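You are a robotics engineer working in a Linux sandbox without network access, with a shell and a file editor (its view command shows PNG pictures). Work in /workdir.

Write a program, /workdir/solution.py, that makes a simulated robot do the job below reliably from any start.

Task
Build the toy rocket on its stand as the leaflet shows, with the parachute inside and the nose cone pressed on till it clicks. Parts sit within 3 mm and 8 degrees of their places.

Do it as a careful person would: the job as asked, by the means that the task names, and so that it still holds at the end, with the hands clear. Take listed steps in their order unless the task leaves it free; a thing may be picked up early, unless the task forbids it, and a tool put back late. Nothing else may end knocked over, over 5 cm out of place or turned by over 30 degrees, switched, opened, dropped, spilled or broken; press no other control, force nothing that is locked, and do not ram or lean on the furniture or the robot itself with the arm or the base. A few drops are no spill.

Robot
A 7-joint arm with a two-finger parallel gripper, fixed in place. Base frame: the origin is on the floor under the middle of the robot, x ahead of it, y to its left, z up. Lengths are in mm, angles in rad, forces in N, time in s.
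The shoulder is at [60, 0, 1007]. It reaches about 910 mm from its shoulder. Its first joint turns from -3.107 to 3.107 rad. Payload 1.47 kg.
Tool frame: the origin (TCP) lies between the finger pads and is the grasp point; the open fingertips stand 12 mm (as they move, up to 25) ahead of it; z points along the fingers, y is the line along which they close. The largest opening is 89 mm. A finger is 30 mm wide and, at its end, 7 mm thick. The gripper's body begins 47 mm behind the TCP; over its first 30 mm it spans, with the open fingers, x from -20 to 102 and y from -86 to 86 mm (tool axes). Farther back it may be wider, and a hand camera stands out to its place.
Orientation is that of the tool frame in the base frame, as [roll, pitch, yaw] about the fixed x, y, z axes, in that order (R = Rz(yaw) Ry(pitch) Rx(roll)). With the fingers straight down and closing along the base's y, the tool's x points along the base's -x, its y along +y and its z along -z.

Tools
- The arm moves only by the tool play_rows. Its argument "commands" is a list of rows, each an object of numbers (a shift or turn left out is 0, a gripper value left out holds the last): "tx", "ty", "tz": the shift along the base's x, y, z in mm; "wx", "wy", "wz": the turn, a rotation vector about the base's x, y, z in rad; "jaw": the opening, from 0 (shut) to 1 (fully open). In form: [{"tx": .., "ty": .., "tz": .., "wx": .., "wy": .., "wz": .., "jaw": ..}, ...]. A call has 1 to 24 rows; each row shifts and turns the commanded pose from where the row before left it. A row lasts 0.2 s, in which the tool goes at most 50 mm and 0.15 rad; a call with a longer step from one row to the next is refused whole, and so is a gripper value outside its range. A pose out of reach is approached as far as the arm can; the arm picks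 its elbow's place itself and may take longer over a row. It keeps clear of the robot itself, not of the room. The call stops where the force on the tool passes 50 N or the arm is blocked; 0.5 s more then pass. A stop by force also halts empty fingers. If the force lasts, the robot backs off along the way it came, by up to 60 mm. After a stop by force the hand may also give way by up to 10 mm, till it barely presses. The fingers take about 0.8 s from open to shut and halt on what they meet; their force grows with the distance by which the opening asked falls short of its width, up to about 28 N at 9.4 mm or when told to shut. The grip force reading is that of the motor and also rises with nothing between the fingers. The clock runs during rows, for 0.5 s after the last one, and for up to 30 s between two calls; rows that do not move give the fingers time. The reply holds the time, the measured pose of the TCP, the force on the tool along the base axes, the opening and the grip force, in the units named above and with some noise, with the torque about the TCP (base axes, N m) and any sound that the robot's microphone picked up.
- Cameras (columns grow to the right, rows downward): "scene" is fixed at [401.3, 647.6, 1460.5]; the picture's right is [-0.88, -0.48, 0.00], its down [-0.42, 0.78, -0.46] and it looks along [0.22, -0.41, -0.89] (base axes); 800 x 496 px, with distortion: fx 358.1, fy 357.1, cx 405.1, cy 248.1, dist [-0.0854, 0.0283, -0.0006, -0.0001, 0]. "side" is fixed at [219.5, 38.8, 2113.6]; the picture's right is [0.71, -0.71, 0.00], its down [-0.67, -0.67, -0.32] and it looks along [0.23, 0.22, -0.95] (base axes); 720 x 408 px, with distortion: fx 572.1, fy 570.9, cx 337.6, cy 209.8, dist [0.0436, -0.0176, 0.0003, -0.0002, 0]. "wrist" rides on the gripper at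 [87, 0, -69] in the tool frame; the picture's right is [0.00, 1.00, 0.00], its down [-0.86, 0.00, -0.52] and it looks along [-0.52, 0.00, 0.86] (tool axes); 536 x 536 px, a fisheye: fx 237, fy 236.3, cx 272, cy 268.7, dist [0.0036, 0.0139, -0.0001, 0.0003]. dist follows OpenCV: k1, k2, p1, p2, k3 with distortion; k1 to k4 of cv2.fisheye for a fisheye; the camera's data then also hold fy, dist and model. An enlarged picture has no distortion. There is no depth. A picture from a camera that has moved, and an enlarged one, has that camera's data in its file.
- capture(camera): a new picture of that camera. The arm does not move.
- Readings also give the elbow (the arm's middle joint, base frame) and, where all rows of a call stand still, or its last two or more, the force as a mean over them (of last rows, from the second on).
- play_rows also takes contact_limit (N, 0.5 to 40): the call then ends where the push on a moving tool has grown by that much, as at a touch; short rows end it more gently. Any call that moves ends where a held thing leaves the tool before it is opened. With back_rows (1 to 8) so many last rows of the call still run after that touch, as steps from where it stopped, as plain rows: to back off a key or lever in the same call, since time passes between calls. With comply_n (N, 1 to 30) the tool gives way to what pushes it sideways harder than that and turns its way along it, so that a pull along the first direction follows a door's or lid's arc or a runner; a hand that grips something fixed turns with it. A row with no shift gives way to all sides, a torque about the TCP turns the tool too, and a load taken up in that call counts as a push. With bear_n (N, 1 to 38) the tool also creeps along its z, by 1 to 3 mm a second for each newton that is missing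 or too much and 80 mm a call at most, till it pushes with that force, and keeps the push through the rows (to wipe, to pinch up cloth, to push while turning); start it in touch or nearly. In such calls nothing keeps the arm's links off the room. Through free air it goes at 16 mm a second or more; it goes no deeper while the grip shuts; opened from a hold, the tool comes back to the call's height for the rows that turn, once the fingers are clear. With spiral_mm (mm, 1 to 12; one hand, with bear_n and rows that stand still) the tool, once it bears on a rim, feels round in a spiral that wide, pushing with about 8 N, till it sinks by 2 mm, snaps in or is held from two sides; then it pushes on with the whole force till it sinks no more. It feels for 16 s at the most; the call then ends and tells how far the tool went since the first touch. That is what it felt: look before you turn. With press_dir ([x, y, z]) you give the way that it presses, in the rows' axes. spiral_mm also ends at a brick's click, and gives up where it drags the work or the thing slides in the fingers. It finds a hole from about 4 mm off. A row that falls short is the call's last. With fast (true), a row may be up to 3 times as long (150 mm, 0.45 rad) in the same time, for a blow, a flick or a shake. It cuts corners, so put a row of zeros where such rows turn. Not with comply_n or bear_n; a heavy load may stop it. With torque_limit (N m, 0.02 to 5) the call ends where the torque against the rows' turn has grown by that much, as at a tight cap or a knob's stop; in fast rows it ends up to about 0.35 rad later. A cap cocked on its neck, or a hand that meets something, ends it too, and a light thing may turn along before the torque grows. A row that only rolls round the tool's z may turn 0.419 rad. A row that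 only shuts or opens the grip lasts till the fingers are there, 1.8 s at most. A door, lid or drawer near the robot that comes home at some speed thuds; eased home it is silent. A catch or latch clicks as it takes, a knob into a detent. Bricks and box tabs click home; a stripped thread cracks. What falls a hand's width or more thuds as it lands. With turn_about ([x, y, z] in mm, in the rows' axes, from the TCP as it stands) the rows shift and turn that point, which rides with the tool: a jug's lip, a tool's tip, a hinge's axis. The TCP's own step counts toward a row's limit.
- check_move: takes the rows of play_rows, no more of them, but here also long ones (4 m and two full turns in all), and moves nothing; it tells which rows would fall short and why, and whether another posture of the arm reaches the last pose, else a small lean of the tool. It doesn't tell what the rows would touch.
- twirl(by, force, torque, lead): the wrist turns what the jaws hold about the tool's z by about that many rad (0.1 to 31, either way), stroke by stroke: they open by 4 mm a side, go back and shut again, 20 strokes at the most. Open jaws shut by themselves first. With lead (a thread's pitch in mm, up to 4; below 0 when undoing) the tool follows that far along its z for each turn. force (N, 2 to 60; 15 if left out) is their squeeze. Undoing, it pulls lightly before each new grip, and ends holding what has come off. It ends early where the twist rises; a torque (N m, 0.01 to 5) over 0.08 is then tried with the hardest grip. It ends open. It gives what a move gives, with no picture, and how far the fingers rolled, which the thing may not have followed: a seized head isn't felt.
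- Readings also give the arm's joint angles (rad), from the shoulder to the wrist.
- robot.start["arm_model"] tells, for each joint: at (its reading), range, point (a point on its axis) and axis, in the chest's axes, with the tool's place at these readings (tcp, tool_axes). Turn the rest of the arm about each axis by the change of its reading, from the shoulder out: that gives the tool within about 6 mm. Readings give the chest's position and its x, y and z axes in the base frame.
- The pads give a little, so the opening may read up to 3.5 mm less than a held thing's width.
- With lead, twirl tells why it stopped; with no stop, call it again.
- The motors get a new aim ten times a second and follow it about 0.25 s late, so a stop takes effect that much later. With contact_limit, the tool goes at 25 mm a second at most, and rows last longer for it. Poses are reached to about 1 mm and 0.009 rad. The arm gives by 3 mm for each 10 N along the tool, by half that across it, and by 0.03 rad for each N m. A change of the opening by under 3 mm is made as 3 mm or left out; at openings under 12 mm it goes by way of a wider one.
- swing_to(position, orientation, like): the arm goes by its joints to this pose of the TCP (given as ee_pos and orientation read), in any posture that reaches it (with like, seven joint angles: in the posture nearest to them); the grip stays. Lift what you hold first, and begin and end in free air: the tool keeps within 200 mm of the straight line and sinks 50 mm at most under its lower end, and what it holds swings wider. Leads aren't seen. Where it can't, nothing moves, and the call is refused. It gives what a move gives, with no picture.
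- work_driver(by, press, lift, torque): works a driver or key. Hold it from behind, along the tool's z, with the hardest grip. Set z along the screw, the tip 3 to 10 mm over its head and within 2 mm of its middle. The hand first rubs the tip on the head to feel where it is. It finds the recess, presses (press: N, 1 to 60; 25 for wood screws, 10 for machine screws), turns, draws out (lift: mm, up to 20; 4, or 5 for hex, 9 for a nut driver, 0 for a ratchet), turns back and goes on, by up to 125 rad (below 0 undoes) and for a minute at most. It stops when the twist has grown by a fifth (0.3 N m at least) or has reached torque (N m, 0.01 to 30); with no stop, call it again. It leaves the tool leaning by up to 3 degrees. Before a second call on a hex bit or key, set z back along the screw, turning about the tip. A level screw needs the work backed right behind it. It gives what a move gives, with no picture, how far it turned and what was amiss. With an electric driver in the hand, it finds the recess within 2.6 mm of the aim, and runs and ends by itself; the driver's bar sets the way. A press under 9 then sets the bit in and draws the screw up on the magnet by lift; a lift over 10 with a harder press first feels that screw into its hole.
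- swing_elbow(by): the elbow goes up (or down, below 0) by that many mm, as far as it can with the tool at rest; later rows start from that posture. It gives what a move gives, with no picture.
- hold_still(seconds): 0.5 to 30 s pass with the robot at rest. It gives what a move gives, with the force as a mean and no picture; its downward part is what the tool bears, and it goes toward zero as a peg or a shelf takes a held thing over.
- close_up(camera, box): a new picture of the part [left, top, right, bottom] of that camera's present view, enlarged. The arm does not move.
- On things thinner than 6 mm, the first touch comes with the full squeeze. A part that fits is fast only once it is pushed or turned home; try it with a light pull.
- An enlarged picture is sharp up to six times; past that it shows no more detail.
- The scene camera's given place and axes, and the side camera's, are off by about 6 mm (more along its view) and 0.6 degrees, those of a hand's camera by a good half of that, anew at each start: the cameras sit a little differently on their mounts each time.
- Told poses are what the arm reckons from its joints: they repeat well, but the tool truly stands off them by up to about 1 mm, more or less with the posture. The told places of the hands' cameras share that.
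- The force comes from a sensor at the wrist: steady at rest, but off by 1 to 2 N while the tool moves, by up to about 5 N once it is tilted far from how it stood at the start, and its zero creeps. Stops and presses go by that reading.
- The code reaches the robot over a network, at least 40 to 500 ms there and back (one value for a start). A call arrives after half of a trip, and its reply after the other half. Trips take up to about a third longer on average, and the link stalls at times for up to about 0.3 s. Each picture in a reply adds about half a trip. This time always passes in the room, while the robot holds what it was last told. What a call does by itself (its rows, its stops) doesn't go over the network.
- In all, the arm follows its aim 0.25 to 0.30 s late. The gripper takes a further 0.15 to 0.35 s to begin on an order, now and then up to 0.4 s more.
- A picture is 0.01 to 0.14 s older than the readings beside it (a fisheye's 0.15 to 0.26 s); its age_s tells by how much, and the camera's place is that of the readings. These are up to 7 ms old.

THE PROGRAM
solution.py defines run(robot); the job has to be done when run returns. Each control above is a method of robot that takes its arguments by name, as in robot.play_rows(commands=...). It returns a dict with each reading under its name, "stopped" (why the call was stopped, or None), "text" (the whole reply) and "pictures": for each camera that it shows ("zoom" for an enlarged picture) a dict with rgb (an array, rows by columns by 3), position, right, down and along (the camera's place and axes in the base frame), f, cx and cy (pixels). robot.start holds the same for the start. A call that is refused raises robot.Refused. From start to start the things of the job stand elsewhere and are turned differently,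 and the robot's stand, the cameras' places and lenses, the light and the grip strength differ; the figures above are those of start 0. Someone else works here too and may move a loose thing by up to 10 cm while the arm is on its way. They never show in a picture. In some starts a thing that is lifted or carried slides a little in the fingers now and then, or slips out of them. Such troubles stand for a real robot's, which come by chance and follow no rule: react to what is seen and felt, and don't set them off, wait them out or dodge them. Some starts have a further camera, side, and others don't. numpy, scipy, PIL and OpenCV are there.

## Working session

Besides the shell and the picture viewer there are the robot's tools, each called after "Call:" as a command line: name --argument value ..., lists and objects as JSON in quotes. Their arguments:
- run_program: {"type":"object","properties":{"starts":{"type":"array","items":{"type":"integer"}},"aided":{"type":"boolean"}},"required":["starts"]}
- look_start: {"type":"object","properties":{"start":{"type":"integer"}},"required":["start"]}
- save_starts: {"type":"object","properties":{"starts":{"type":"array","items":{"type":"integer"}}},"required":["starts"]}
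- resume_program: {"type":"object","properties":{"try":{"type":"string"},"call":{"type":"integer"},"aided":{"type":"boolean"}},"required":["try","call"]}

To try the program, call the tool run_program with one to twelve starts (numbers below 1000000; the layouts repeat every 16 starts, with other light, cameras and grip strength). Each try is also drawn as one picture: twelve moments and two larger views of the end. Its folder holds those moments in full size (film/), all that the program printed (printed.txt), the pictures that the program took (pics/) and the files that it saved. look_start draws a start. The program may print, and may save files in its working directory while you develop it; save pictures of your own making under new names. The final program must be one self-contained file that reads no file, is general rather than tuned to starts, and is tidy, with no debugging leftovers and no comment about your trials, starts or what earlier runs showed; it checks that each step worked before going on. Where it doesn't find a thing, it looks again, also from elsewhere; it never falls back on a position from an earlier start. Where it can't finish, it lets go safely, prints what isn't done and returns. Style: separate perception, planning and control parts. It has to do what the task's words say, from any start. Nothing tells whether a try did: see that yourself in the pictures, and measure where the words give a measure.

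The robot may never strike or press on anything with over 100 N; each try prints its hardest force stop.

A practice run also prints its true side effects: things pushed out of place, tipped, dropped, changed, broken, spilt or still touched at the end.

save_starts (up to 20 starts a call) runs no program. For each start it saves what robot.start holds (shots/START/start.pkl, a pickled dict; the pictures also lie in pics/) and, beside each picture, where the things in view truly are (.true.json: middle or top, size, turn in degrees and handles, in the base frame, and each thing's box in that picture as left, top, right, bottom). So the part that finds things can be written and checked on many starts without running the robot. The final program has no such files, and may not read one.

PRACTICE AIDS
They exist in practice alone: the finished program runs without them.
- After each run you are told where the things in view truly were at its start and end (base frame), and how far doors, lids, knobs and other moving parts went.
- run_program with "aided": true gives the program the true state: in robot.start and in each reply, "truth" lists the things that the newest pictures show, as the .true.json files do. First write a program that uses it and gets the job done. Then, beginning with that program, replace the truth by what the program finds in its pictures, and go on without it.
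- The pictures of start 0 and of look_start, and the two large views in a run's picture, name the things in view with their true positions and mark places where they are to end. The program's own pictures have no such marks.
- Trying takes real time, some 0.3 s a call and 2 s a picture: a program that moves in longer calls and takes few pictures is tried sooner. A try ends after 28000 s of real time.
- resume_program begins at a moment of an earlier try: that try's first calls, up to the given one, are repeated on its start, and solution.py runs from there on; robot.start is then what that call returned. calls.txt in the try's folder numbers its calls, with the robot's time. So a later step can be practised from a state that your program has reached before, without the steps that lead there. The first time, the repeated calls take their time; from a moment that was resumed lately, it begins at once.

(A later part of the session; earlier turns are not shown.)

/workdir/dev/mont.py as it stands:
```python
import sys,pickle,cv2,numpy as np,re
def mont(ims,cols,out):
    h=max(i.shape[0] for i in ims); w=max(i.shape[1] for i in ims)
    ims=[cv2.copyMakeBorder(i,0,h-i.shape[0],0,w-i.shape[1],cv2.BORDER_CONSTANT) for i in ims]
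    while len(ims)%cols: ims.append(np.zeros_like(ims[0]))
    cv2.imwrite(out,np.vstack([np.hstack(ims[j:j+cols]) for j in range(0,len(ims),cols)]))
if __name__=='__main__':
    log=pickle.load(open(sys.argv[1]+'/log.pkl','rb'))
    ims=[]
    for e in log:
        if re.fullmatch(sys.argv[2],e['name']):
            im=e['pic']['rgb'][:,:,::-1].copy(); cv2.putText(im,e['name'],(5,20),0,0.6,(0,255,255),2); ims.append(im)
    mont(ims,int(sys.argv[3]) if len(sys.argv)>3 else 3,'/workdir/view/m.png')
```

```bash
cd /workdir; cat dev/src/60_plan.py dev/src/70_arm.py
```

```text
class Obstacles:
    """The table and some things on it."""

    def __init__(self, things):
        self.solids = [(solid, thing.slack) for thing in things for solid in thing.solids]
        self.centres = np.array([s.pose(s.spans.mean(1)) for s, _ in self.solids]).reshape(-1, 3)
        self.sizes = np.array([np.linalg.norm(np.ptp(s.spans, axis=1)) / 2 + slack for s, slack in self.solids])

    def gap(self, points, enough=30.0):
        """The least distance from the points to anything, up to `enough`."""
        gap = min(enough, points[:, 2].min() - TABLE - 1.0)
        nearest = np.clip(self.centres, points.min(0), points.max(0))
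        for k in np.flatnonzero(np.linalg.norm(nearest - self.centres, axis=1) < self.sizes + gap):
            solid, slack = self.solids[k]
            gap = min(gap, solid.distance(points).min() - slack)
        return gap


class Hand:
    """The hand's bulk at one opening, with what it carries (tool frame)."""

    def __init__(self, width, load=None):
        fingers, rest = hand_solids(width)
        self.fingers = np.vstack([solid.skin(6) for solid in fingers] + ([] if load is None else [load]))
        self.rest = np.vstack([solid.skin(16) for solid in rest])

    def gap(self, pose, obstacles):
        return min(obstacles.gap(pose(self.fingers)), obstacles.gap(pose(self.rest), 34) - 4)


class Fitting:
    """How a part is gripped, and how it goes on its base."""

    def __init__(self, thickness, floors, places, depth, least, offsets=(0,)):
        self.thickness = thickness      # its width between the fingers
        self.floors = floors            # heights on the part that the fingers may come down to
        self.offsets = offsets          # distances of the grip from the part's z
        self.places = places            # its seated poses in the base's frame
        self.depth = depth              # how far it slides from the first touch to its seat
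        self.least = least              # how far it has to be in before it may be let go


def all_round(z, count=24, x=0.0):
    return [spun(Pose(None, UP * z), k * 2 * math.pi / count) @ Pose(None, (x, 0, 0)) for k in range(count)]


FITTINGS = {STAND: Fitting(8, [29], [], 0, 0),
            TAIL: Fitting(42, [26], all_round(26, 4), 30, 20),
            FIN: Fitting(2.9, [18], all_round(4, 4, 12.4), 52, 14, (27.5, 34)),
            TUBE: Fitting(42, [60], all_round(56), 17, 12),
            PARACHUTE: Fitting(31.5, [44], all_round(18), 77, 30),
            NOSE: Fitting(42, [14, 9], all_round(83), 12, 5)}
APPROACH_SPARE, RELEASE_SPARE = 22.0, 10.0      # how much wider than a part the fingers come and leave


def lean_of(pose):
    return angle_between(pose.axis, -UP)


def raised(pose, height):
    return pose.shifted(UP * height)


def backed(pose, distance):
    return pose.shifted(-pose.axis * distance)


class Grip:
    """A way to hold a part: the tool's pose in the part's frame before the fingers shut, and after."""

    def __init__(self, thickness, offset, floor, overlap, spin, pitch, roll):
        height = floor + overlap * abs(math.cos(pitch)) + 16.3 * abs(math.sin(pitch))
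        anchor = Pose(turn(UP * spin) @ turn([0, pitch, 0]) @ DOWNWARD, (offset, 0, height))
        self.shut = backed(anchor, fingertip(thickness) - overlap)
        self.open = self.shut.turned(turn([roll, 0, 0]), np.array([offset, 0, 6.0]))
        self.style = (offset, floor, overlap, pitch)


def grips(thing):
    """All the ways to hold a thing as it stands or lies, with their costs."""
    part, fitting = thing.part, FITTINGS[thing.part]
    if part is FIN or part is STAND:
        spins = np.arange(0, 6.28, math.pi if part is FIN else QUARTER)
    elif thing.upright:
        spins = np.arange(24) * math.pi / 12
    else:
        spins = bearing(thing.pose.R[2]) + np.array([0, math.pi])
    pitches = np.radians(np.arange(-42, 43, 6) if thing.upright else np.arange(-120, 121, 6))
    overlaps = [13] if thing.upright else [13, 8]
    rolls = [0, -0.035, 0.035, -0.06, 0.06] if part is FIN else [0]       # a fin has that much play in its holder
    for choice in itertools.product(fitting.offsets, fitting.floors, overlaps, spins, pitches, rolls):
        offset, _, overlap, _, _, roll = choice
        cost = 0.05 * (13 - overlap) + 0.03 * (offset - fitting.offsets[0]) + 25 * abs(roll)
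        yield cost, Grip(fitting.thickness, *choice)


class Planner:
    """Chooses grips, places and routes that are in reach and touch nothing."""

    def __init__(self, kinematics):
        self.kinematics = kinematics

    def arm_gap(self, joints, obstacles):
        _, points, axes = self.kinematics.forward(joints)
        spine = [points[5] - back * axes[4] for back in range(0, 330, 55)] + [(points[5] + points[6]) / 2]
        return obstacles.gap(np.array(spine), 85) - 55

    def strain(self, poses, hand, obstacles):
        """How awkward the worst of these tool poses is; infinite if one is out of reach or collides."""
        worst = 0.0
        for pose in poses:
            gap = hand.gap(pose, obstacles)
            joints = self.kinematics.posture(pose) if gap > 0.3 else None
            if joints is None or self.arm_gap(joints, obstacles) < 5:
                return math.inf
            worst = max(worst, 2 / (gap + 2) + self.kinematics.awkwardness(joints))
        return worst

    @staticmethod
    def shortfall(part, grip, base):
        """How far above its seat the part has to be let go, because the hand meets the base."""
        fitting = FITTINGS[part]
        hand, alone = Hand(fitting.thickness), Obstacles([Thing(base.part, Pose(None, UP * 1000), 0.0)])
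        seated = raised(fitting.places[0] @ grip, 1000)
        for height in np.arange(0, fitting.depth - fitting.least + 0.1, 1.0):
            if hand.gap(raised(seated, height), alone) > 1.4:
                return height
        return None

    @staticmethod
    def hover(tool, place, base):
        """Where the tool waits over a seat, a little aside, so that the camera sees both part and base."""
        aside = unit((tool(CAMERA_MOUNT.p) - tool.p) * [1, 1, 0])
        return raised(tool, base.part.height - place.p[2] + 16).shifted(-18 * aside)

    def placing(self, part, grip, base, places, things):
        """The best of the places for a part held with this grip: (cost, place, shortfall), or None."""
        fitting, short = FITTINGS[part], self.shortfall(part, grip, base)
        if short is None:
            return None
        obstacles = Obstacles([thing for thing in things if thing is not base and thing.base is None])
        hand, best = Hand(fitting.thickness + RELEASE_SPARE), None
        options = []
        for place in places:
            stance = stance_of(base.pose @ place @ grip)
            options.append((0.15 * abs(stance[5]) + 0.5 * abs(stance[3]) + max(stance[4], 0), place))
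        for cost, place in sorted(options, key=lambda entry: entry[0]):
            if best and cost >= best[0]:
                break
            tool = base.pose @ place @ grip
            last = raised(tool, short)
            cost += self.strain([last, self.hover(tool, place, base), backed(last, 45)], hand, obstacles)
            if cost < (best[0] if best else math.inf):
                best = cost, place
        return best and (best[0] + (0.8 + 0.01 * short) * (short > 0), best[1], short)

    def picking(self, thing, things, rate_placing):
        """The best grip on a thing, or None. `rate_placing(tool)` is the cost of putting it down again."""
        obstacles = Obstacles([other for other in things if other is not thing])
        itself = Obstacles([Thing(thing.part, thing.pose, 0.0)])
        hand = Hand(FITTINGS[thing.part].thickness + APPROACH_SPARE)
        options, placings, best, bound = [], {}, (math.inf, None), math.inf
        for cost, grip in grips(thing):
            tool = thing.pose @ grip.open
            if lean_of(tool) < 0.9:
                cost += 3 * lean_of(tool) ** 2 + 1.5 * lean_of(grip.shut) ** 2 + 0.1 * abs(stance_of(tool)[5])
                options.append((cost, grip))
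        for cost, grip in sorted(options, key=lambda entry: entry[0]):
            tool = thing.pose @ grip.open
            if cost >= bound:
                break
            if itself.gap(tool(hand.rest)) < 5:
                continue
            cost += self.strain([tool, self.approach(thing, tool), self.lifted(thing, tool)], hand, obstacles)
            if cost < best[0]:
                key = grip if thing.part.period else grip.style
                if key not in placings:
                    placings[key] = rate_placing(grip.shut)
                if cost + placings[key] < best[0]:
                    best, bound = (cost + placings[key], grip), cost + min(placings[key], 1.0)
        return best[1]

    @staticmethod
    def approach(thing, tool):
        """The tool's pose just before the fingers come level with the thing."""
        nearest = tool.inv()(thing.pose(thing.part.skin))[:, 2].min()
        return backed(tool, fingertip(FITTINGS[thing.part].thickness) - nearest + 10)

    @staticmethod
    def lifted(thing, tool):
        """The tool's pose once the thing is off its support; a fin leaves its holder along the pads."""
        way = UP - (UP @ tool.R[:, 1]) * tool.R[:, 1]
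        return tool.shifted(way * {FIN: 30, STAND: 8}.get(thing.part, 20))

    def lookout(self, point, hand, obstacles):
        """A tool pose from which the camera looks down on a point."""
        for height, back in itertools.product((150, 200, 260, 320), (95, 150, 30)):
            distance = np.clip(radius(point) - back, 290, 620)
            pose = pose_of([*(SHOULDER + distance * heading(azimuth(point)))[:2], TABLE + height, 0, -0.3, 0])
            if hand.gap(pose, obstacles) > 25 and self.kinematics.posture(pose) is not None:
                return pose
        raise Trouble('there is no place to look from')

    def waypoint(self, stance, height, inward):
        """A stance lifted to a height and drawn in, at least as far as the arm's reach asks."""
        point = np.r_[stance[:2], max(stance[2], height)]
        for pull in np.arange(inward, 250, 20):
            distance = max(radius(point) - pull, min(radius(point), 400))
            lifted = np.r_[(SHOULDER + distance * heading(azimuth(point)))[:2], point[2], stance[3:]]
            if self.kinematics.posture(pose_of(lifted)) is not None:
                break
        return lifted

    def route(self, joints, start, goal, hand, obstacles):
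        """Stances from `start` to the tool pose `goal`, as low as is safe; None if there is no way."""
        end = stance_of(goal)
        ends = [(pose.p, hand.gap(pose, obstacles)) for pose in (pose_of(start), goal)]

        def passable(stances):
            q = joints
            for a, b in zip(stances, stances[1:]):
                for pose in blend(a, b, 22):
                    need = min([14] + [gap - 1 + 0.15 * np.linalg.norm(pose.p - point) for point, gap in ends])
                    if hand.gap(pose, obstacles) < need:
                        return False
                    q, miss = self.kinematics.solve(pose, q, 6)
                    if miss > 3 or self.arm_gap(q, obstacles) < 0:
                        return False
            return True

        if passable([start, end]):
            return [start, end]
        for inward in (0, 120):
            for height in np.arange(min(start[2], end[2]) + 30, TABLE + 420, 30):
                stances = [start, self.waypoint(start, height, inward), self.waypoint(end, height, inward), end]
                stances = [start] + [b for a, b in zip(stances, stances[1:]) if np.abs(a - b).max() > 1e-6]
                if passable(stances):
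                    return stances
        return None

# ======================================================================================
# Control: the arm, the jaws and the cameras
# ======================================================================================

class Trouble(Exception):
    """A step did not work out."""


def blend(start, goal, speed):
    """Poses, one a row, from one stance to another, starting and ending gently."""
    a, b = pose_of(start), pose_of(goal)
    swing = abs(goal[5] - start[5] + azimuth(b.p) - azimuth(a.p)) + 1.3 * np.linalg.norm((goal - start)[3:5])
    length = max(np.linalg.norm(b.p - a.p) / speed, swing / 0.125)
    speeds = [1.0] * math.ceil(length) if length < 0.3 else [0.3, 0.7] + [1.0] * max(0, math.ceil(length - 2)) + [0.7, 0.3]
    return [pose_of(start + share * (goal - start)) for share in np.cumsum(speeds) / sum(speeds)]


class Arm:
    """Moves the tool, and keeps the last readings."""

    def __init__(self, robot):
        self.robot = robot
        self.reading = robot.start
        self.aim = self.pose
        self.heard = ''

    @property
    def pose(self):
        return Pose(Rotation.from_euler('xyz', self.reading['orientation']).as_matrix(), self.reading['ee_pos'])

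    @property
    def joints(self):
        return np.array(self.reading['joint angles'], float)

    @property
    def stance(self):
        q = self.joints
        return stance_of(self.aim, q[0] + q[2] - q[6] - azimuth(self.aim.p) if abs(q[6]) > 2 else 0.0)

    @property
    def width(self):
        return float(self.reading['width'])

    @property
    def force(self):
        return np.array(self.reading.get('mean force', self.reading['ft_force']), float)

    def call(self, control, **arguments):
        try:
            self.reading = getattr(self.robot, control)(**arguments)
        except self.robot.Refused as refusal:
            raise Trouble(f'{control} was refused: {refusal}')
        self.heard += self.reading['text'].lower()
        return self.reading['stopped']

    def play(self, poses, opening=None, rest=1, **options):
        """Runs through the poses, one a row. Returns why it was stopped, or None."""
        rows, last = [], self.aim
        for pose in poses:
            step = np.r_[pose.p - last.p, turn_vector(pose.R @ last.R.T)]
            count = max(1, math.ceil(np.linalg.norm(step[:3]) / 49), math.ceil(np.linalg.norm(step[3:]) / 0.148))
            rows += [dict(zip(('tx', 'ty', 'tz', 'wx', 'wy', 'wz'), (step / count).tolist())) for _ in range(count)]
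            last = pose
        if opening is not None:
            rows[0]['jaw'] = min(1.0, opening / FULL_OPENING)
        rows += [{'tx': 0.0}] * rest
        size = math.ceil(len(rows) / math.ceil(len(rows) / 24))
        for first in range(0, len(rows), size):
            stopped = self.call('play_rows', commands=rows[first:first + size], **options)
            if not stopped and 'out of reach' in self.reading['text']:
                stopped = 'out of reach'
            if stopped:
                self.aim = self.pose
                return stopped
        self.aim = last
        return None

    def slide(self, goal, speed, **options):
        """A short straight move at `speed` mm a row."""
        count = max(1, math.ceil(np.linalg.norm(goal.p - self.aim.p) / speed),
                    math.ceil(np.linalg.norm(turn_vector(goal.R @ self.aim.R.T)) / 0.08))
        return self.play([self.aim.between(goal, (k + 1) / count) for k in range(count)], **options)

    def settle(self, goal, point, tolerance):
        """Nudges the tool till a point of the tool frame stands right over its place at `goal`.

        The joints move in steps that are worth most of a millimetre, so this takes a few tries.
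        """
        for attempt in range(8):
            error = goal(point) - self.pose(point)
            if math.hypot(error[0], error[1]) < tolerance * (1 + 0.12 * attempt) and abs(error[2]) < 1.2:
                return
            wobble = UP * 0.5 * (-1) ** attempt
            self.play([self.aim.shifted(0.7 * error * [1, 1, 0.6] + wobble)], rest=2)

    def set_jaws(self, opening):
        self.call('play_rows', commands=[{'jaw': min(1.0, opening / FULL_OPENING)}])

    def wait(self, seconds=0.5):
        self.call('hold_still', seconds=seconds)

    def swing(self, pose, joints):
        """Goes to a pose by the joints, into the posture given."""
        stopped = self.call('swing_to', position=pose.p.tolist(), like=joints.tolist(),
                            orientation=Rotation.from_matrix(pose.R).as_euler('xyz').tolist())
        self.aim = self.pose if stopped else pose
        return stopped

    def raise_elbow(self):
        """Brings the elbow back up when it has wandered to the side."""
        q = self.joints
        if abs(q[2]) > 0.7 and abs(q[6]) < 2.3 and q[1] > 0.15:
            self.call('swing_elbow', by=200)


class Eyes:
    """Takes pictures and gives them their best known pose in the base frame."""

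    def __init__(self, robot, arm):
        self.robot, self.arm = robot, arm
        self.lens = robot.start['pictures']['wrist']
        self.mount = CAMERA_MOUNT
        self.offsets = []

    def _posed(self, data):
        """The hand camera's picture, and the tool's pose when it was taken."""
        tool = Picture(data).pose @ CAMERA_MOUNT.inv()
        self.offsets = self.offsets[-11:] + [self.arm.pose.p - tool.p]
        tool = tool.shifted(np.median(self.offsets, axis=0))
        return Picture(data, tool @ self.mount), tool

    def whole(self, camera='wrist'):
        data = self.robot.capture(camera=camera)['pictures'][camera]
        return self._posed(data)[0] if camera == 'wrist' else Picture(data)

    def calibrate(self):
        """Measures how the camera sits on the hand, by the open fingers."""
        finger = np.array([[15, 52, 10], [-15, 44, 10], [-15, 44, -22], [8, 58, -24]])
        pictures = [self.close(self.arm.pose(finger * [1, side, 1]), 12)[0] for side in (-1, 1)]
        mount, share = fit_mount(pictures, self.arm.width)
        if share > 0.8:
            self.mount = mount
        return share > 0.8

    def close(self, points, margin):
        """An enlarged picture of these points (base frame) and of `margin` mm around them."""
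        view = Picture(self.lens, self.arm.pose @ self.mount)
        pixels = view.project(points)
        pixels = pixels[view.shows(pixels)]
        if not len(pixels):
            raise Trouble('the place is out of the hand camera\'s view')
        pad = margin * view.focal[0] / np.linalg.norm(np.mean(points, axis=0) - view.pose.p)
        middle = (pixels.min(0) + pixels.max(0)) / 2
        half = max((pixels.max(0) - pixels.min(0)).max() / 2 + pad, 45)
        box = np.clip(np.r_[middle - half, middle + half], 0, view.rgb.shape[0] - 1)
        return self._posed(self.robot.close_up(camera='wrist', box=box.round().tolist())['pictures']['zoom'])
```

```bash
cd /workdir; cat dev/src/80_job.py dev/x_dbg.py dev/ov.py
```

```text
# ======================================================================================
# The job
# ======================================================================================

class Builder:
    """Builds the rocket step by step."""

    def __init__(self, robot):
        self.arm = Arm(robot)
        self.eyes = Eyes(robot, self.arm)
        self.kinematics = Kinematics(robot.start)
        self.planner = Planner(self.kinematics)
        self.table = None
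        self.leaflet, self.holder, self.stand, self.tail, self.tube, self.parachute, self.nose = (
            Thing(part) for part in (LEAFLET, HOLDER, STAND, TAIL, TUBE, PARACHUTE, NOSE))
        self.fins = [Thing(FIN) for _ in FIN_PLACES]
        self.held = self.offset = None      # the thing in the fingers, and its pose in the tool frame

    def things(self, *left_out):
        """All things whose place is known, but for those in the fingers or named."""
        everything = [self.leaflet, self.holder, *self.fins, self.stand, self.nose, self.parachute, self.tail, self.tube]
        return [t for t in everything if t.pose is not None and t is not self.held and t not in left_out]

    def note(self, thing, pose, slack=1.0):
        """Takes down a thing's pose, and with it those of all that is fitted on it."""
        thing.pose, thing.slack = pose, slack
        for other in self.things(thing):
            if other.base is thing:
                self.note(other, pose @ other.place, slack)

    # ---- moving

    def hand(self):
        return Hand(self.arm.width, self.offset(self.held.part.skin) if self.held else None)

    def travel(self, goal, opening=None):
        """Takes the tool to a pose through free air."""
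        self.arm.raise_elbow()
        if opening is not None and abs(opening - self.arm.width) > 3:
            self.arm.set_jaws(opening)
        stances = self.planner.route(self.arm.joints, self.arm.stance, goal, self.hand(), Obstacles(self.things()))
        if stances is None:
            raise Trouble('there is no free way')
        poses = [pose for a, b in zip(stances, stances[1:]) for pose in blend(a, b, 40)]
        stopped = self.arm.play(poses, rest=2)
        if stopped:
            raise Trouble(f'stopped on the way: {stopped}')

    # ---- looking

    def overview(self):
        picture = self.eyes.whole()
        fingers, rest = hand_solids(self.arm.width)
        solids = fingers + rest[:5] + ([solid.at(self.offset) for solid in self.held.part.solids] if self.held else [])
        return Overview(picture, [solid.at(self.arm.pose) for solid in solids])

    def screens(self, tool, *left_out):
        """The faces that may hide a thing from the camera."""
        faces = [tool(hand_shape(self.arm.width).faces)] + [thing.faces for thing in self.things(*left_out)]
        return faces + ([(tool @ self.offset)(self.held.part.shape.faces)] if self.held else [])

    def survey(self):
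        """Looks over the table from above and finds everything on it."""
        def station(angle):
            return pose_of([*(SHOULDER + 430 * heading(angle))[:2], TABLE + 310, 0, -0.6, 0])
        self.arm.slide(raised(self.arm.aim, max(0, TABLE + 320 - self.arm.aim.p[2])), 30, opening=FULL_OPENING)
        first = station(azimuth(self.arm.pose.p))
        self.arm.swing(first, self.kinematics.posture(first))
        self.eyes.calibrate()
        views = [self.overview()]
        middle = azimuth(np.r_[TableTop(views).corners.mean(0), 0])
        side = 1 if azimuth(first.p) > middle else -1
        for angle in (0.45, 0, -0.45):
            self.travel(station(middle + side * angle))
            views.append(self.overview())
        self.table = TableTop(views)
        self.note(self.leaflet, find_leaflet(views, self.table)[0], 10)
        for thing in (self.holder, self.stand, self.nose, self.parachute, self.tail, self.tube):
            score, pose = Evidence(thing.part, views, self.things()).search(self.table)[0]
            self.note(thing, pose, 8)
            if thing is self.holder:
                for fin, place in zip(self.fins, FIN_PLACES):
                    self.note(fin, pose @ place, 8)

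    def measure(self, thing, reach, rough=False):
        """Fits a thing in an enlarged picture. Tells whether it is there."""
        picture, tool = self.eyes.close(thing.pose(thing.part.skin), reach + 4)
        pose, share = fit_resting(thing.part, thing.pose, picture, self.screens(tool, thing), reach, rough)
        if share > 0.5:
            self.note(thing, pose)
        return share > 0.5

    def look_at(self, thing):
        self.travel(self.planner.lookout(thing.centre, self.hand(), Obstacles(self.things())), FULL_OPENING)

    def inspect(self, thing):
        """Goes over a thing and measures it, looking around for it if it has moved."""
        for _ in range(3):
            self.look_at(thing)
            if self.measure(thing, 14, True):
                return
            score, pose = Evidence(thing.part, [self.overview()], self.things(thing)).search(self.table)[0]
            self.note(thing, pose, 8)
        raise Trouble(f'the {thing.part.name} was not found')

    def inspect_holder(self):
        self.look_at(self.holder)
        picture, tool = self.eyes.close(self.holder.pose(HOLDER.skin), 25)
        pose, share, fins = fit_holder(self.holder.pose, picture, self.screens(tool, self.holder, *self.fins))
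        self.note(self.holder, pose)
        for fin, (pose, share) in zip(self.fins, fins):
            self.note(fin, pose)

    # ---- handling

    def pick(self, thing, rate_placing):
        fitting = FITTINGS[thing.part]
        for _ in range(3):
            if thing.slack > 2:
                self.inspect(thing)
            grip = self.planner.picking(thing, self.things(), rate_placing)
            if grip is None:
                raise Trouble(f'there is no way to grip the {thing.part.name}')
            planned = thing.pose
            self.travel(self.planner.approach(thing, planned @ grip.open), fitting.thickness + APPROACH_SPARE)
            if self.measure(thing, 5):
                break
            thing.slack = 8
        else:
            raise Trouble(f'the {thing.part.name} was not found')
        tool = thing.pose @ grip.open
        self.arm.slide(self.planner.approach(thing, tool), 10, rest=0)
        if self.arm.slide(tool, 5, contact_limit=5):
            raise Trouble('the fingers met something')
        self.arm.settle(tool, np.zeros(3), 0.5)
        self.arm.set_jaws(0)
        self.held, self.offset = thing, grip.shut.inv()
        if self.arm.slide(self.planner.lifted(thing, self.arm.aim), 6):
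            raise Trouble('stopped while lifting')

    def aim(self, base, place):
        """Measures the held part and its base in one picture; returns the tool's pose that seats it."""
        part = self.held.part
        low = part.skin[part.skin[:, 2] < 60]
        high = base.part.skin[base.part.skin[:, 2] > base.part.height - 45]
        picture, tool = self.eyes.close(np.vstack([(self.arm.pose @ self.offset)(low), base.pose(high)]), 6)
        self.offset, held_share = fit_held(part, self.offset, picture.seen_in(tool), self.arm.width)
        pose, share = fit_resting(base.part, base.pose, picture, self.screens(tool, base), 5, False)
        self.note(base, pose)
        seat = base.pose @ place
        if not part.period:
            seat = spun(seat, (seat.inv() @ tool @ self.offset).yaw)
        return seat @ self.offset.inv()

    def enter(self, seated, foot, free, axes):
        """Feels the held part into its seat's mouth: down while it is free, sideways while it bears."""
        fitting = FITTINGS[self.held.part]
        if self.held.part is FIN:
            tries = [axes[:, 1] * side for side in (0, 0.45, -0.45, 0.9, -0.9, 1.4, -1.4)]
        else:
            tries = [UP * 0] + [heading(2.4 * k) * (0.9 + 0.15 * k) for k in range(8)]
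        for _ in range(20):
            error = self.arm.pose(foot) - seated(foot)
            inside, push = fitting.depth - error[2], (self.arm.force - free)[2]
            print('  inside', round(inside, 1), (error @ axes).round(2)[:2], ((self.arm.force - free) @ axes).round(1))
            if inside > 4.5:
                return
            if push < (2.2 if inside < 1.5 else 6):
                step = -UP * (2.0 if inside > -2 else -inside + 1.0)
            elif tries:
                step = (tries.pop(0) - error) * [1, 1, 0]
            else:
                break
            self.arm.slide(self.arm.aim.shifted(step), 1.5, rest=2)
        raise Trouble(f'the {self.held.part.name} did not go in')

    def insert(self, base, places):
        thing, fitting = self.held, FITTINGS[self.held.part]
        plan = self.planner.placing(thing.part, self.offset.inv(), base, places, self.things())
        if plan is None:
            raise Trouble(f'there is no way to fit the {thing.part.name}')
        _, place, short = plan
        self.travel(self.planner.hover(base.pose @ place @ self.offset.inv(), place, base))
        seated = self.aim(base, place)
        foot = self.offset(np.array([4.0 * (thing.part is FIN), 0, 0]))
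        self.arm.slide(raised(seated, self.arm.aim.p[2] - seated.p[2]), 8, rest=0)
        self.arm.slide(raised(seated, fitting.depth + 3), 6, rest=2)
        self.arm.settle(raised(seated, fitting.depth + 3), foot, 0.25)
        free = self.arm.force
        self.enter(seated, foot, free, (seated @ self.offset).R)
        self.arm.slide(raised(self.arm.aim, seated.p[2] + short + 1 - self.arm.aim.p[2]), 3, contact_limit=12, rest=2)
        print('near', (self.arm.force - free).round(1), (self.arm.pose(foot) - seated(foot)).round(2))
        self.arm.slide(self.arm.aim.shifted(-UP * (1 if short else 4)), 1, rest=2)
        print('end', (self.arm.force - free).round(1), (self.arm.pose(foot) - seated(foot)).round(2))
        print(thing.part.name, 'left', round(self.arm.pose.p[2] - seated.p[2], 2), 'planned', short)
        self.arm.set_jaws(fitting.thickness + RELEASE_SPARE)
        self.held = None
        thing.base, thing.place = base, base.pose.inv() @ seated @ self.offset
        self.note(base, base.pose)
        self.arm.slide(backed(self.arm.aim, 45), 12)

    def mount(self, thing, base, places):
        def rate_placing(grip):
            plan = self.planner.placing(thing.part, grip, base, places, self.things(thing))
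            return plan[0] if plan else math.inf
        self.pick(thing, rate_placing)
        self.insert(base, places)

    def build(self):
        self.survey()
        self.inspect(self.stand)
        self.mount(self.tail, self.stand, FITTINGS[TAIL].places)
        self.inspect_holder()
        for fin in sorted(self.fins, key=lambda thing: -radius(thing.centre)):
            taken = [other.place.p for other in self.fins if other.base is self.tail]
            free = [p for p in FITTINGS[FIN].places if all(np.linalg.norm(p.p - q) > 5 for q in taken)]
            self.mount(fin, self.tail, free)
        self.mount(self.tube, self.tail, FITTINGS[TUBE].places)
        self.mount(self.parachute, self.tube, FITTINGS[PARACHUTE].places)
        self.mount(self.nose, self.tube, FITTINGS[NOSE].places)


def run(robot):
    try:
        Builder(robot).build()
    except Trouble as trouble:
        print('Not done:', trouble)


# ---- development wrappers
import pickle as _pk, time as _time, traceback as _tb
_LOG=open('trace.txt','w'); _N=[0]; _DEPTH=[0]; _CALLS=[0]
def _t(*a): _LOG.write(' '.join(str(x) for x in a)+'\n'); _LOG.flush()
_print=print
def print(*a):
    _t('PRINT',*a)
    if str(a[0])[:1].isupper(): _print(*a)
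def _r(v,n=1): return np.round(np.asarray(v,float),n).tolist()
def _overlay(tag,sightings,pose):
    s=sightings[0]; im=s.picture.rgb[:,:,::-1].copy()
    im=(255*(im/255.)**0.7).astype(np.uint8)
    _,px,_=s.edges(pose)
    for u in px: cv2.circle(im,(int(u[0]*8),int(u[1]*8)),6,(0,255,0),-1,cv2.LINE_AA,3)
    cv2.putText(im,tag,(5,18),0,0.55,(0,255,255),2)
    _N[0]+=1; cv2.imwrite(f'o{_N[0]:03d}.jpg',im); return f'o{_N[0]:03d}'
_fr=fit_resting
def fit_resting(part,pose,picture,screens,reach,rough):
    t=_time.time(); p,sh=_fr(part,pose,picture,screens,reach,rough)
    n=_overlay(f'{part.name} {sh:.2f}',[Sighting(part.shape,picture,screens)],p) if reach>2 else ''
    if n: _pk.dump(dict(kind='rest',part=part.name,pose=(pose.R,pose.p),out=(p.R,p.p),data=picture.data,cam=(picture.pose.R,picture.pose.p),screens=list(screens),reach=reach,rough=rough),open(n+'.pkl','wb'))
    _t('  fit',n,part.name,'share %.2f'%sh,'at',_r(p.p),'yaw %.1f'%math.degrees(p.yaw),'axis',_r(p.axis,3),'moved',_r(p.p-pose.p),'%.1fs'%(_time.time()-t))
    return p,sh
_fh=fit_held
def fit_held(part,offset,picture,width):
    p,sh=_fh(part,offset,picture,width)
    n=_overlay(f'held {part.name} {sh:.2f}',[Sighting(part.shape,picture,[hand_shape(width).faces])],p)
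    d=p@offset.inv()
    _pk.dump(dict(kind='held',part=part.name,pose=(offset.R,offset.p),out=(p.R,p.p),data=picture.data,cam=(picture.pose.R,picture.pose.p),width=width),open(n+'.pkl','wb'))
    _t('  held',n,part.name,'share %.2f'%sh,'slid',_r(d.p,2),'turn',_r(turn_vector(d.R),3))
    return p,sh
_call=Arm.call
def _call2(self,control,**k):
    st=_call(self,control,**k); r=self.reading; _CALLS[0]+=1
    o={a:b for a,b in k.items() if a not in('commands','like','position','orientation')}
    rows=k.get('commands',[]); tot=[sum(x.get(a,0) for x in rows) for a in ('tx','ty','tz')]
    extra=[l for l in r['text'].split('\n') if ':' not in l or l.split(':')[0] not in ('t','ee_pos','orientation','ft_force','ft_torque','width','finger_force','joint angles','elbow','chest position','chest axes','mean force',"joints allow a turn about the tool's z of")]
    _t(f"#{_CALLS[0]} t{r['t']:.0f}",control[:9],len(rows),_r(tot),o or '',[x['jaw'] for x in rows if 'jaw' in x][:1] or '','->',_r(r['ee_pos']),'F',_r(self.force),'w',r['width'],'q',_r(r['joint angles'],1),'|',' '.join(extra)[:260])
    return st
Arm.call=_call2
for _n in ('whole','close'):
    def _w(f):
        def g(self,*a,**k):
            r=f(self,*a,**k); _CALLS[0]+=1; return r
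        return g
    setattr(Eyes,_n,_w(getattr(Eyes,_n)))
for _n,_f in list(vars(Builder).items()):
    if callable(_f) and _n not in ('things','note','hand','screens','__init__','overview','measure') and not isinstance(_f,staticmethod):
        def _w(f,n):
            def g(self,*a,**k):
                _t('>>',n,*[x.part.name for x in a if isinstance(x,Thing)])
                try: return f(self,*a,**k)
                except Trouble as e:
                    _t('!!',n,e); raise
            return g
        setattr(Builder,_n,_w(_f,_n))
import sys,cv2,glob
from mont import mont
d=glob.glob(f'/workdir/runs/{sys.argv[1]}*')[0]
fs=[f'{d}/o{int(n):03d}.jpg' for n in sys.argv[2:]] or sorted(glob.glob(d+'/o*.jpg'))
ims=[cv2.imread(f) for f in fs]
mont(ims,min(3,len(ims)) if len(ims)<10 else 4,'/workdir/view/m.png')
```

```bash
cd /workdir; sed -n '/inspect_holder/,$p' runs/014_start1/trace.txt | cut -c1-220
```

```text
>> inspect_holder
>> look_at fin holder
>> travel
#41 t58 play_rows 1 [0.0, 0.0, 0.0]  [1.0] -> [424.5, 324.5, 858.0] F [-0.4, -0.0, -0.2] w 88.9 q [0.5, 0.2, 0.3, 2.1, -0.1, 0.8, 0.1] | 
#42 t62 play_rows 15 [74.1, -213.2, 32.7]   -> [498.7, 111.6, 890.4] F [0.1, 0.3, -0.2] w 88.9 q [0.2, -0.1, 0.1, 2.5, 0.0, 0.4, -0.0] | 
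  fit o006 fin holder share 1.00 at [588.8, 135.4, 740.2] yaw 131.2 axis [0.0, 0.0, 1.0] moved [-1.2, 0.4, 0.2] 0.1s
  fit  fin share 0.42 at [654.6, 108.4, 752.3] yaw 130.2 axis [0.0, -0.0, 1.0] moved [-0.3, -0.0, 0.1] 0.0s
  fit  fin share 0.52 at [605.1, 64.9, 752.2] yaw 125.3 axis [-0.0, -0.0, 1.0] moved [-1.6, -1.5, -0.0] 0.0s
  fit  fin share 0.57 at [598.8, 172.0, 752.2] yaw 128.1 axis [0.0, 0.0, 1.0] moved [-0.8, 0.3, -0.0] 0.0s
  fit  fin share 0.78 at [553.4, 129.3, 752.2] yaw 132.8 axis [0.0, 0.0, 1.0] moved [2.0, -0.3, 0.0] 0.0s
  fit  fin share 0.95 at [522.2, 163.1, 752.1] yaw -48.2 axis [0.0, 0.0, 1.0] moved [-0.5, 0.7, -0.2] 0.0s
  fit  fin share 0.96 at [570.7, 205.5, 751.7] yaw -48.9 axis [0.0, -0.001, 1.0] moved [-0.2, 1.1, -0.5] 0.0s
  fit  fin share 0.90 at [578.0, 99.9, 752.2] yaw -49.5 axis [0.0, -0.0, 1.0] moved [-0.1, 0.8, 0.0] 0.0s
  fit  fin share 0.99 at [626.0, 141.9, 752.0] yaw -48.8 axis [0.0, -0.0, 1.0] moved [-0.3, 0.6, -0.2] 0.0s
>> mount fin tail section
>> pick fin
>> travel
#44 t64 play_rows 1 [0.0, 0.0, 0.0]  [0.2804054054054054] -> [498.7, 111.6, 890.3] F [0.0, 0.1, -0.1] w 25.1 q [0.2, -0.1, 0.1, 2.5, 0.0, 0.4, -0.0] | 
#45 t69 play_rows 20 [150.4, 4.7, -54.1]   -> [648.5, 116.5, 836.5] F [-0.1, 0.2, -0.0] w 25.1 q [0.2, 0.6, -0.1, 1.6, 0.0, 0.9, 1.0] | 
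  fit o007 fin share 0.82 at [626.1, 141.8, 752.6] yaw -48.7 axis [0.002, 0.001, 1.0] moved [0.1, -0.1, 0.6] 0.1s
#47 t70 play_rows 1 [0.2, 0.0, 0.6]   -> [649.3, 116.1, 836.8] F [-0.2, 0.0, 0.0] w 25.1 q [0.2, 0.6, -0.1, 1.6, 0.0, 0.9, 1.0] | 
#48 t72 play_rows 10 [-0.1, -0.0, -43.2] {'contact_limit': 5}  -> [649.2, 116.2, 793.3] F [0.0, 0.0, 0.0] w 25.1 q [0.2, 0.6, -0.0, 1.7, 0.0, 0.8, 1.0] | 
#49 t73 play_rows 3 [-0.5, 0.1, 0.5]   -> [649.1, 116.4, 794.8] F [-0.2, 0.0, -0.1] w 25.1 q [0.2, 0.6, -0.0, 1.7, 0.0, 0.8, 1.0] | 
#50 t74 play_rows 3 [-0.4, -0.1, -1.1]   -> [648.0, 116.4, 793.3] F [-0.2, 0.2, -0.1] w 25.1 q [0.2, 0.6, -0.0, 1.7, 0.0, 0.8, 1.0] | 
#51 t76 play_rows 1 [0.0, 0.0, 0.0]  [0.0] -> [648.0, 116.4, 793.2] F [-0.2, 0.2, -0.1] w 2.7 q [0.2, 0.6, -0.0, 1.7, 0.0, 0.8, 1.0] | 
#52 t78 play_rows 6 [0.0, 0.0, 30.0]   -> [648.5, 116.2, 823.7] F [-0.4, -0.1, -0.4] w 2.7 q [0.2, 0.6, -0.1, 1.6, 0.0, 0.9, 1.0] | 
>> insert tail section
>> travel
#53 t82 play_rows 21 [-199.9, 226.1, 73.9]   -> [447.9, 342.4, 898.0] F [-0.4, 0.0, -0.2] w 2.7 q [0.4, 0.2, 0.3, 2.0, -0.1, 1.0, 0.1] | 
>> aim tail section
  held o008 fin share 0.72 slid [1.38, 0.08, -0.78] turn [-0.001, -0.007, 0.0]
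  fit o009 tail section share 0.81 at [425.8, 324.6, 766.6] yaw 38.6 axis [0.001, -0.0, 1.0] moved [0.3, -0.2, -0.2] 0.0s
#55 t84 play_rows 3 [13.2, 10.3, 0.0]   -> [461.1, 352.9, 896.9] F [-0.3, 0.2, -0.2] w 2.7 q [0.4, 0.3, 0.3, 1.9, -0.1, 1.0, 0.1] | 
#56 t86 play_rows 8 [0.0, 0.0, -31.0]   -> [460.8, 352.9, 866.1] F [-0.4, 0.2, -0.1] w 2.7 q [0.4, 0.3, 0.3, 1.9, -0.1, 0.9, 0.1] | 
#57 t87 play_rows 3 [0.2, -0.0, 0.2]   -> [460.9, 352.9, 866.2] F [-0.5, 0.1, -0.0] w 2.7 q [0.4, 0.3, 0.3, 1.9, -0.1, 0.9, 0.1] | 
>> enter
PRINT   inside -3.9 [-0.19  0.23] [0. 0. 0.]
#58 t89 play_rows 6 [0.0, 0.0, -4.9]   -> [461.7, 352.9, 861.1] F [-0.2, 0.2, -0.1] w 2.7 q [0.4, 0.3, 0.3, 1.9, -0.1, 0.9, 0.1] | 
PRINT   inside 1.2 [ 0.44 -0.27] [ 0.3 -0.1 -0.1]
#59 t90 play_rows 4 [0.0, 0.0, -2.0]   -> [461.8, 353.1, 859.2] F [-0.2, -0.0, -0.1] w 2.7 q [0.4, 0.3, 0.3, 1.9, -0.1, 0.9, 0.1] | 
PRINT   inside 3.1 [ 0.64 -0.18] [ 0.1 -0.3 -0. ]
#60 t92 play_rows 4 [0.0, 0.0, -2.0]   -> [462.1, 353.1, 857.3] F [-0.3, -0.1, -0.1] w 2.7 q [0.4, 0.4, 0.3, 1.9, -0.1, 0.9, 0.1] | 
PRINT   inside 5.0 [ 0.88 -0.37] [ 0.  -0.3 -0. ]
#61 t96 play_rows 18 [0.0, 0.0, -45.3] {'contact_limit': 12}  -> [461.8, 352.6, 812.6] F [0.0, 0.3, -0.0] w 2.7 q [0.5, 0.4, 0.3, 2.0, -0.2, 0.8, 0.2] | 
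PRINT near [0.5 0.2 0. ] [ 0.67 -0.25  2.26]
#62 t98 play_rows 6 [0.0, 0.0, -4.0]   -> [462.1, 353.2, 811.2] F [-1.0, -0.6, 4.0] w 2.7 q [0.5, 0.4, 0.3, 2.0, -0.2, 0.8, 0.2] | 
PRINT end [-0.5 -0.8  4. ] [0.84 0.26 0.97]
PRINT fin left 0.74 planned 0.0
#63 t99 play_rows 1 [0.0, 0.0, 0.0]  [0.14527027027027029] -> [461.3, 352.8, 808.9] F [-0.4, -0.2, 1.5] w 12.9 q [0.5, 0.4, 0.3, 2.0, -0.2, 0.8, 0.2] | 
#64 t100 play_rows 5 [-0.2, -0.2, 45.0]   -> [461.6, 351.9, 853.6] F [-0.1, -0.2, -0.3] w 12.9 q [0.4, 0.4, 0.3, 1.9, -0.1, 0.9, 0.1] | 
>> mount fin tail section
>> pick fin
>> travel
#65 t102 play_rows 1 [0.0, 0.0, 0.0]  [0.2804054054054054] -> [461.6, 352.0, 853.4] F [-0.2, -0.2, -0.2] w 24.7 q [0.4, 0.4, 0.3, 1.9, -0.1, 0.9, 0.1] | 
#66 t106 play_rows 13 [81.2, -106.2, 13.1]   -> [542.8, 247.0, 866.3] F [-0.4, 0.2, 0.2] w 24.7 q [0.1, 0.4, 0.4, 1.9, -0.2, 0.9, -1.1] | 
#67 t108 play_rows 12 [50.8, -66.4, -30.0]   -> [593.7, 179.0, 836.5] F [-0.2, -0.0, 0.1] w 24.7 q [-0.0, 0.5, 0.4, 1.8, -0.2, 0.9, -1.8] | 
  fit o010 fin share 0.89 at [571.1, 204.3, 751.8] yaw -49.3 axis [-0.001, -0.001, 1.0] moved [0.4, -1.2, 0.0] 0.1s
#69 t109 play_rows 1 [0.2, -1.4, 0.0]   -> [593.7, 178.2, 836.9] F [-0.4, -0.1, 0.1] w 24.7 q [-0.0, 0.5, 0.4, 1.8, -0.2, 0.9, -1.8] | 
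#70 t112 play_rows 10 [0.0, 0.1, -43.2] {'contact_limit': 5}  -> [593.6, 177.8, 792.9] F [-0.4, 0.0, 0.0] w 24.7 q [-0.0, 0.6, 0.4, 1.8, -0.3, 0.8, -1.8] | 
#71 t113 play_rows 3 [-0.2, 0.5, 0.3]   -> [593.9, 179.1, 794.1] F [-0.4, 0.1, 0.0] w 24.7 q [-0.0, 0.6, 0.4, 1.8, -0.3, 0.8, -1.8] | 
#72 t114 play_rows 3 [-0.4, -0.4, -1.2]   -> [593.6, 177.7, 792.8] F [-0.4, 0.1, 0.1] w 24.7 q [-0.0, 0.6, 0.4, 1.8, -0.3, 0.8, -1.8] | 
#73 t116 play_rows 3 [-0.2, 0.5, 0.3]   -> [592.8, 179.1, 793.1] F [-0.4, 0.1, 0.1] w 24.7 q [-0.0, 0.6, 0.4, 1.8, -0.3, 0.8, -1.8] | 
#74 t117 play_rows 3 [0.3, -0.4, -0.8]   -> [593.8, 177.8, 792.0] F [-0.4, 0.1, 0.0] w 24.7 q [-0.0, 0.6, 0.4, 1.8, -0.3, 0.8, -1.8] | 
#75 t118 play_rows 3 [-0.4, 0.5, 0.7]   -> [592.8, 179.0, 792.8] F [-0.2, 0.0, -0.1] w 24.7 q [-0.0, 0.6, 0.4, 1.8, -0.3, 0.8, -1.8] | 
#76 t119 play_rows 1 [0.0, 0.0, 0.0]  [0.0] -> [593.0, 179.0, 792.7] F [-0.3, 0.1, -0.0] w 2.7 q [-0.0, 0.6, 0.4, 1.8, -0.3, 0.8, -1.8] | 
#77 t121 play_rows 6 [-0.0, -0.0, 30.0]   -> [592.6, 178.5, 823.1] F [-0.5, 0.0, -0.2] w 2.7 q [-0.0, 0.5, 0.4, 1.8, -0.3, 0.9, -1.8] | 
>> insert tail section
>> travel
#78 t125 play_rows 17 [-216.7, 105.3, 74.6]   -> [375.9, 283.6, 896.6] F [-0.3, -0.1, 0.0] w 2.7 q [0.3, -0.1, 0.5, 2.3, 0.0, 0.9, 0.0] | 
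>> aim tail section
  held o011 fin share 0.88 slid [-2.16, -0.03, 2.14] turn [-0.0, 0.021, -0.0]
  fit o012 tail section share 0.93 at [425.8, 324.8, 766.9] yaw 38.7 axis [0.002, 0.0, 1.0] moved [-0.0, 0.2, 0.3] 0.0s
#80 t126 play_rows 3 [15.9, 12.8, 0.0]   -> [392.0, 296.6, 896.9] F [-0.4, -0.2, -0.3] w 2.7 q [0.3, 0.0, 0.5, 2.2, -0.0, 0.9, 0.1] | 
#81 t128 play_rows 7 [0.0, 0.0, -27.6]   -> [391.9, 296.8, 869.6] F [-0.5, 0.0, -0.1] w 2.7 q [0.3, 0.1, 0.5, 2.3, -0.0, 0.8, 0.1] | 
#82 t130 play_rows 3 [-0.4, 0.3, 0.1]   -> [391.9, 296.8, 869.7] F [-0.5, 0.0, -0.1] w 2.7 q [0.3, 0.1, 0.5, 2.3, -0.0, 0.8, 0.1] | 
#83 t131 play_rows 3 [-0.4, 0.3, -0.9]   -> [391.0, 297.8, 868.3] F [-0.6, 0.1, -0.3] w 2.7 q [0.3, 0.1, 0.5, 2.3, -0.0, 0.8, 0.1] | 
#84 t132 play_rows 3 [0.3, -0.4, 0.7]   -> [391.8, 296.8, 869.5] F [-0.4, -0.1, -0.4] w 2.7 q [0.3, 0.1, 0.5, 2.3, -0.0, 0.8, 0.1] | 
#85 t133 play_rows 3 [-0.3, 0.3, -0.8]   -> [390.9, 297.7, 868.1] F [-0.4, -0.2, -0.4] w 2.7 q [0.3, 0.1, 0.5, 2.3, -0.0, 0.8, 0.1] | 
#86 t134 play_rows 3 [0.3, -0.3, 0.8]   -> [390.8, 296.9, 869.3] F [-0.5, -0.3, -0.3] w 2.7 q [0.3, 0.1, 0.5, 2.3, -0.0, 0.8, 0.1] | 
#87 t135 play_rows 3 [0.4, 0.2, -0.8]   -> [391.9, 297.6, 868.1] F [-0.7, -0.2, -0.2] w 2.7 q [0.3, 0.1, 0.5, 2.3, -0.0, 0.8, 0.1] | 
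#88 t136 play_rows 3 [-0.4, -0.3, 0.8]   -> [391.9, 296.4, 869.4] F [-0.5, 0.0, -0.2] w 2.7 q [0.3, 0.1, 0.5, 2.3, -0.0, 0.8, 0.1] | 
#89 t138 play_rows 3 [-0.4, 0.6, -0.8]   -> [390.8, 297.6, 868.2] F [-0.3, 0.0, -0.2] w 2.7 q [0.3, 0.1, 0.5, 2.3, -0.0, 0.8, 0.1] | 
>> enter
PRINT   inside -2.5 [ 0.3  -0.69] [0. 0. 0.]
#90 t139 play_rows 5 [0.0, 0.0, -3.5]   -> [391.2, 297.7, 864.7] F [-0.5, -0.3, -0.2] w 2.7 q [0.3, 0.1, 0.5, 2.3, -0.0, 0.8, 0.1] | 
PRINT   inside 1.0 [-0.08 -0.51] [0.3 0.1 0. ]
#91 t141 play_rows 4 [0.0, 0.0, -2.0]   -> [390.9, 297.9, 863.6] F [-2.0, -1.4, 2.6] w 2.7 q [0.3, 0.1, 0.5, 2.3, -0.0, 0.8, 0.1] | 
PRINT   inside 2.1 [-0.02 -0.86] [2.2 0.1 2.9]
#92 t142 play_rows 4 [0.0, 0.0, -2.0]   -> [390.8, 297.9, 863.4] F [-3.7, -2.8, 6.4] w 2.7 q [0.3, 0.1, 0.5, 2.3, -0.0, 0.8, 0.1] | 
PRINT   inside 2.2 [-0.07 -0.92] [4.4 0.1 6.6]
#93 t143 play_rows 3 [0.4, -0.8, 0.0]   -> [390.8, 297.5, 863.3] F [-3.0, -1.5, 5.6] w 2.7 q [0.3, 0.1, 0.5, 2.3, -0.0, 0.8, 0.1] | 
PRINT   inside 2.2 [ 0.1  -0.61] [ 3.1 -0.5  5.8]
#94 t144 play_rows 4 [0.0, 0.0, -2.0]   -> [391.2, 297.2, 863.4] F [-5.7, -2.7, 9.0] w 2.7 q [0.3, 0.1, 0.5, 2.3, -0.0, 0.8, 0.1] | 
PRINT   inside 2.1 [-0.11 -0.18] [ 5.8 -1.3  9.2]
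#95 t146 play_rows 3 [0.2, -0.6, 0.0]   -> [391.3, 297.0, 863.4] F [-5.6, -2.4, 8.6] w 2.7 q [0.3, 0.1, 0.5, 2.3, -0.0, 0.8, 0.1] | 
PRINT   inside 2.1 [ 0.02 -0.1 ] [ 5.6 -1.4  8.8]
#96 t147 play_rows 3 [-0.3, 0.3, 0.0]   -> [391.4, 297.0, 863.4] F [-5.5, -2.6, 8.6] w 2.7 q [0.3, 0.1, 0.5, 2.3, -0.0, 0.8, 0.1] | 
PRINT   inside 2.1 [-0.06 -0.04] [ 5.7 -1.3  8.9]
#97 t148 play_rows 3 [0.5, -0.8, 0.0]   -> [391.4, 296.9, 863.4] F [-5.5, -2.6, 8.6] w 2.7 q [0.3, 0.1, 0.5, 2.3, -0.0, 0.8, 0.1] | 
PRINT   inside 2.1 [0.   0.04] [ 5.7 -1.2  8.8]
#98 t149 play_rows 3 [-0.7, 0.7, 0.0]   -> [391.3, 296.8, 863.3] F [-4.1, -1.8, 7.8] w 2.7 q [0.3, 0.1, 0.5, 2.3, -0.0, 0.8, 0.1] | 
PRINT   inside 2.2 [0.06 0.2 ] [ 4.1 -1.   8. ]
#99 t150 play_rows 3 [0.7, -0.9, 0.0]   -> [391.5, 296.7, 863.3] F [-5.5, -2.0, 8.5] w 3.0 q [0.3, 0.1, 0.5, 2.3, -0.0, 0.8, 0.1] | 
PRINT   inside 2.2 [0.05 0.26] [ 5.3 -1.7  8.8]
#100 t152 play_rows 4 [-1.1, 1.3, 0.0]   -> [391.3, 297.0, 863.3] F [-4.8, -3.3, 8.6] w 2.7 q [0.3, 0.1, 0.5, 2.3, -0.0, 0.8, 0.1] | 
PRINT   inside 2.2 [0.02 0.1 ] [ 5.6 -0.2  8.8]
!! enter the fin did not go in
!! insert the fin did not go in
!! mount the fin did not go in
!! build the fin did not go in
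PRINT Not done: the fin did not go in
```

```bash
cd /workdir/dev; python3 ov.py 014 7 8 9 10 11 12; ls ../runs/014_start1 ../runs/014_start1/film ../runs/014_start1/pics | head -80
```

```text
../runs/014_start1:
calls.txt
film
film.png
o001.jpg
o001.pkl
o002.jpg
o002.pkl
o003.jpg
o003.pkl
o004.jpg
o004.pkl
o005.jpg
o005.pkl
o006.jpg
o006.pkl
o007.jpg
o007.pkl
o008.jpg
o008.pkl
o009.jpg
o009.pkl
o010.jpg
o010.pkl
o011.jpg
o011.pkl
o012.jpg
o012.pkl
pics
printed.txt
solution.py
trace.txt

../runs/014_start1/film:
00_0s.png
01_12s.png
02_29s.png
03_41s.png
04_52s.png
05_62s.png
06_82s.png
07_96s.png
08_108s.png
09_121s.png
10_143s.png
11_152s.png

../runs/014_start1/pics:
000_scene.json
000_scene.png
000_side.json
000_side.png
000_wrist.json
000_wrist.png
003_zoom.json
003_zoom.png
004_zoom.json
004_zoom.png
005_wrist.json
005_wrist.png
008_wrist.json
008_wrist.png
010_wrist.json
010_wrist.png
013_wrist.json
013_wrist.png
015_zoom.json
015_zoom.png
018_zoom.json
018_zoom.png
021_zoom.json
021_zoom.png
032_zoom.json
032_zoom.png
053_zoom.json
053_zoom.png
058_zoom.json
058_zoom.png
068_zoom.json
068_zoom.png
```

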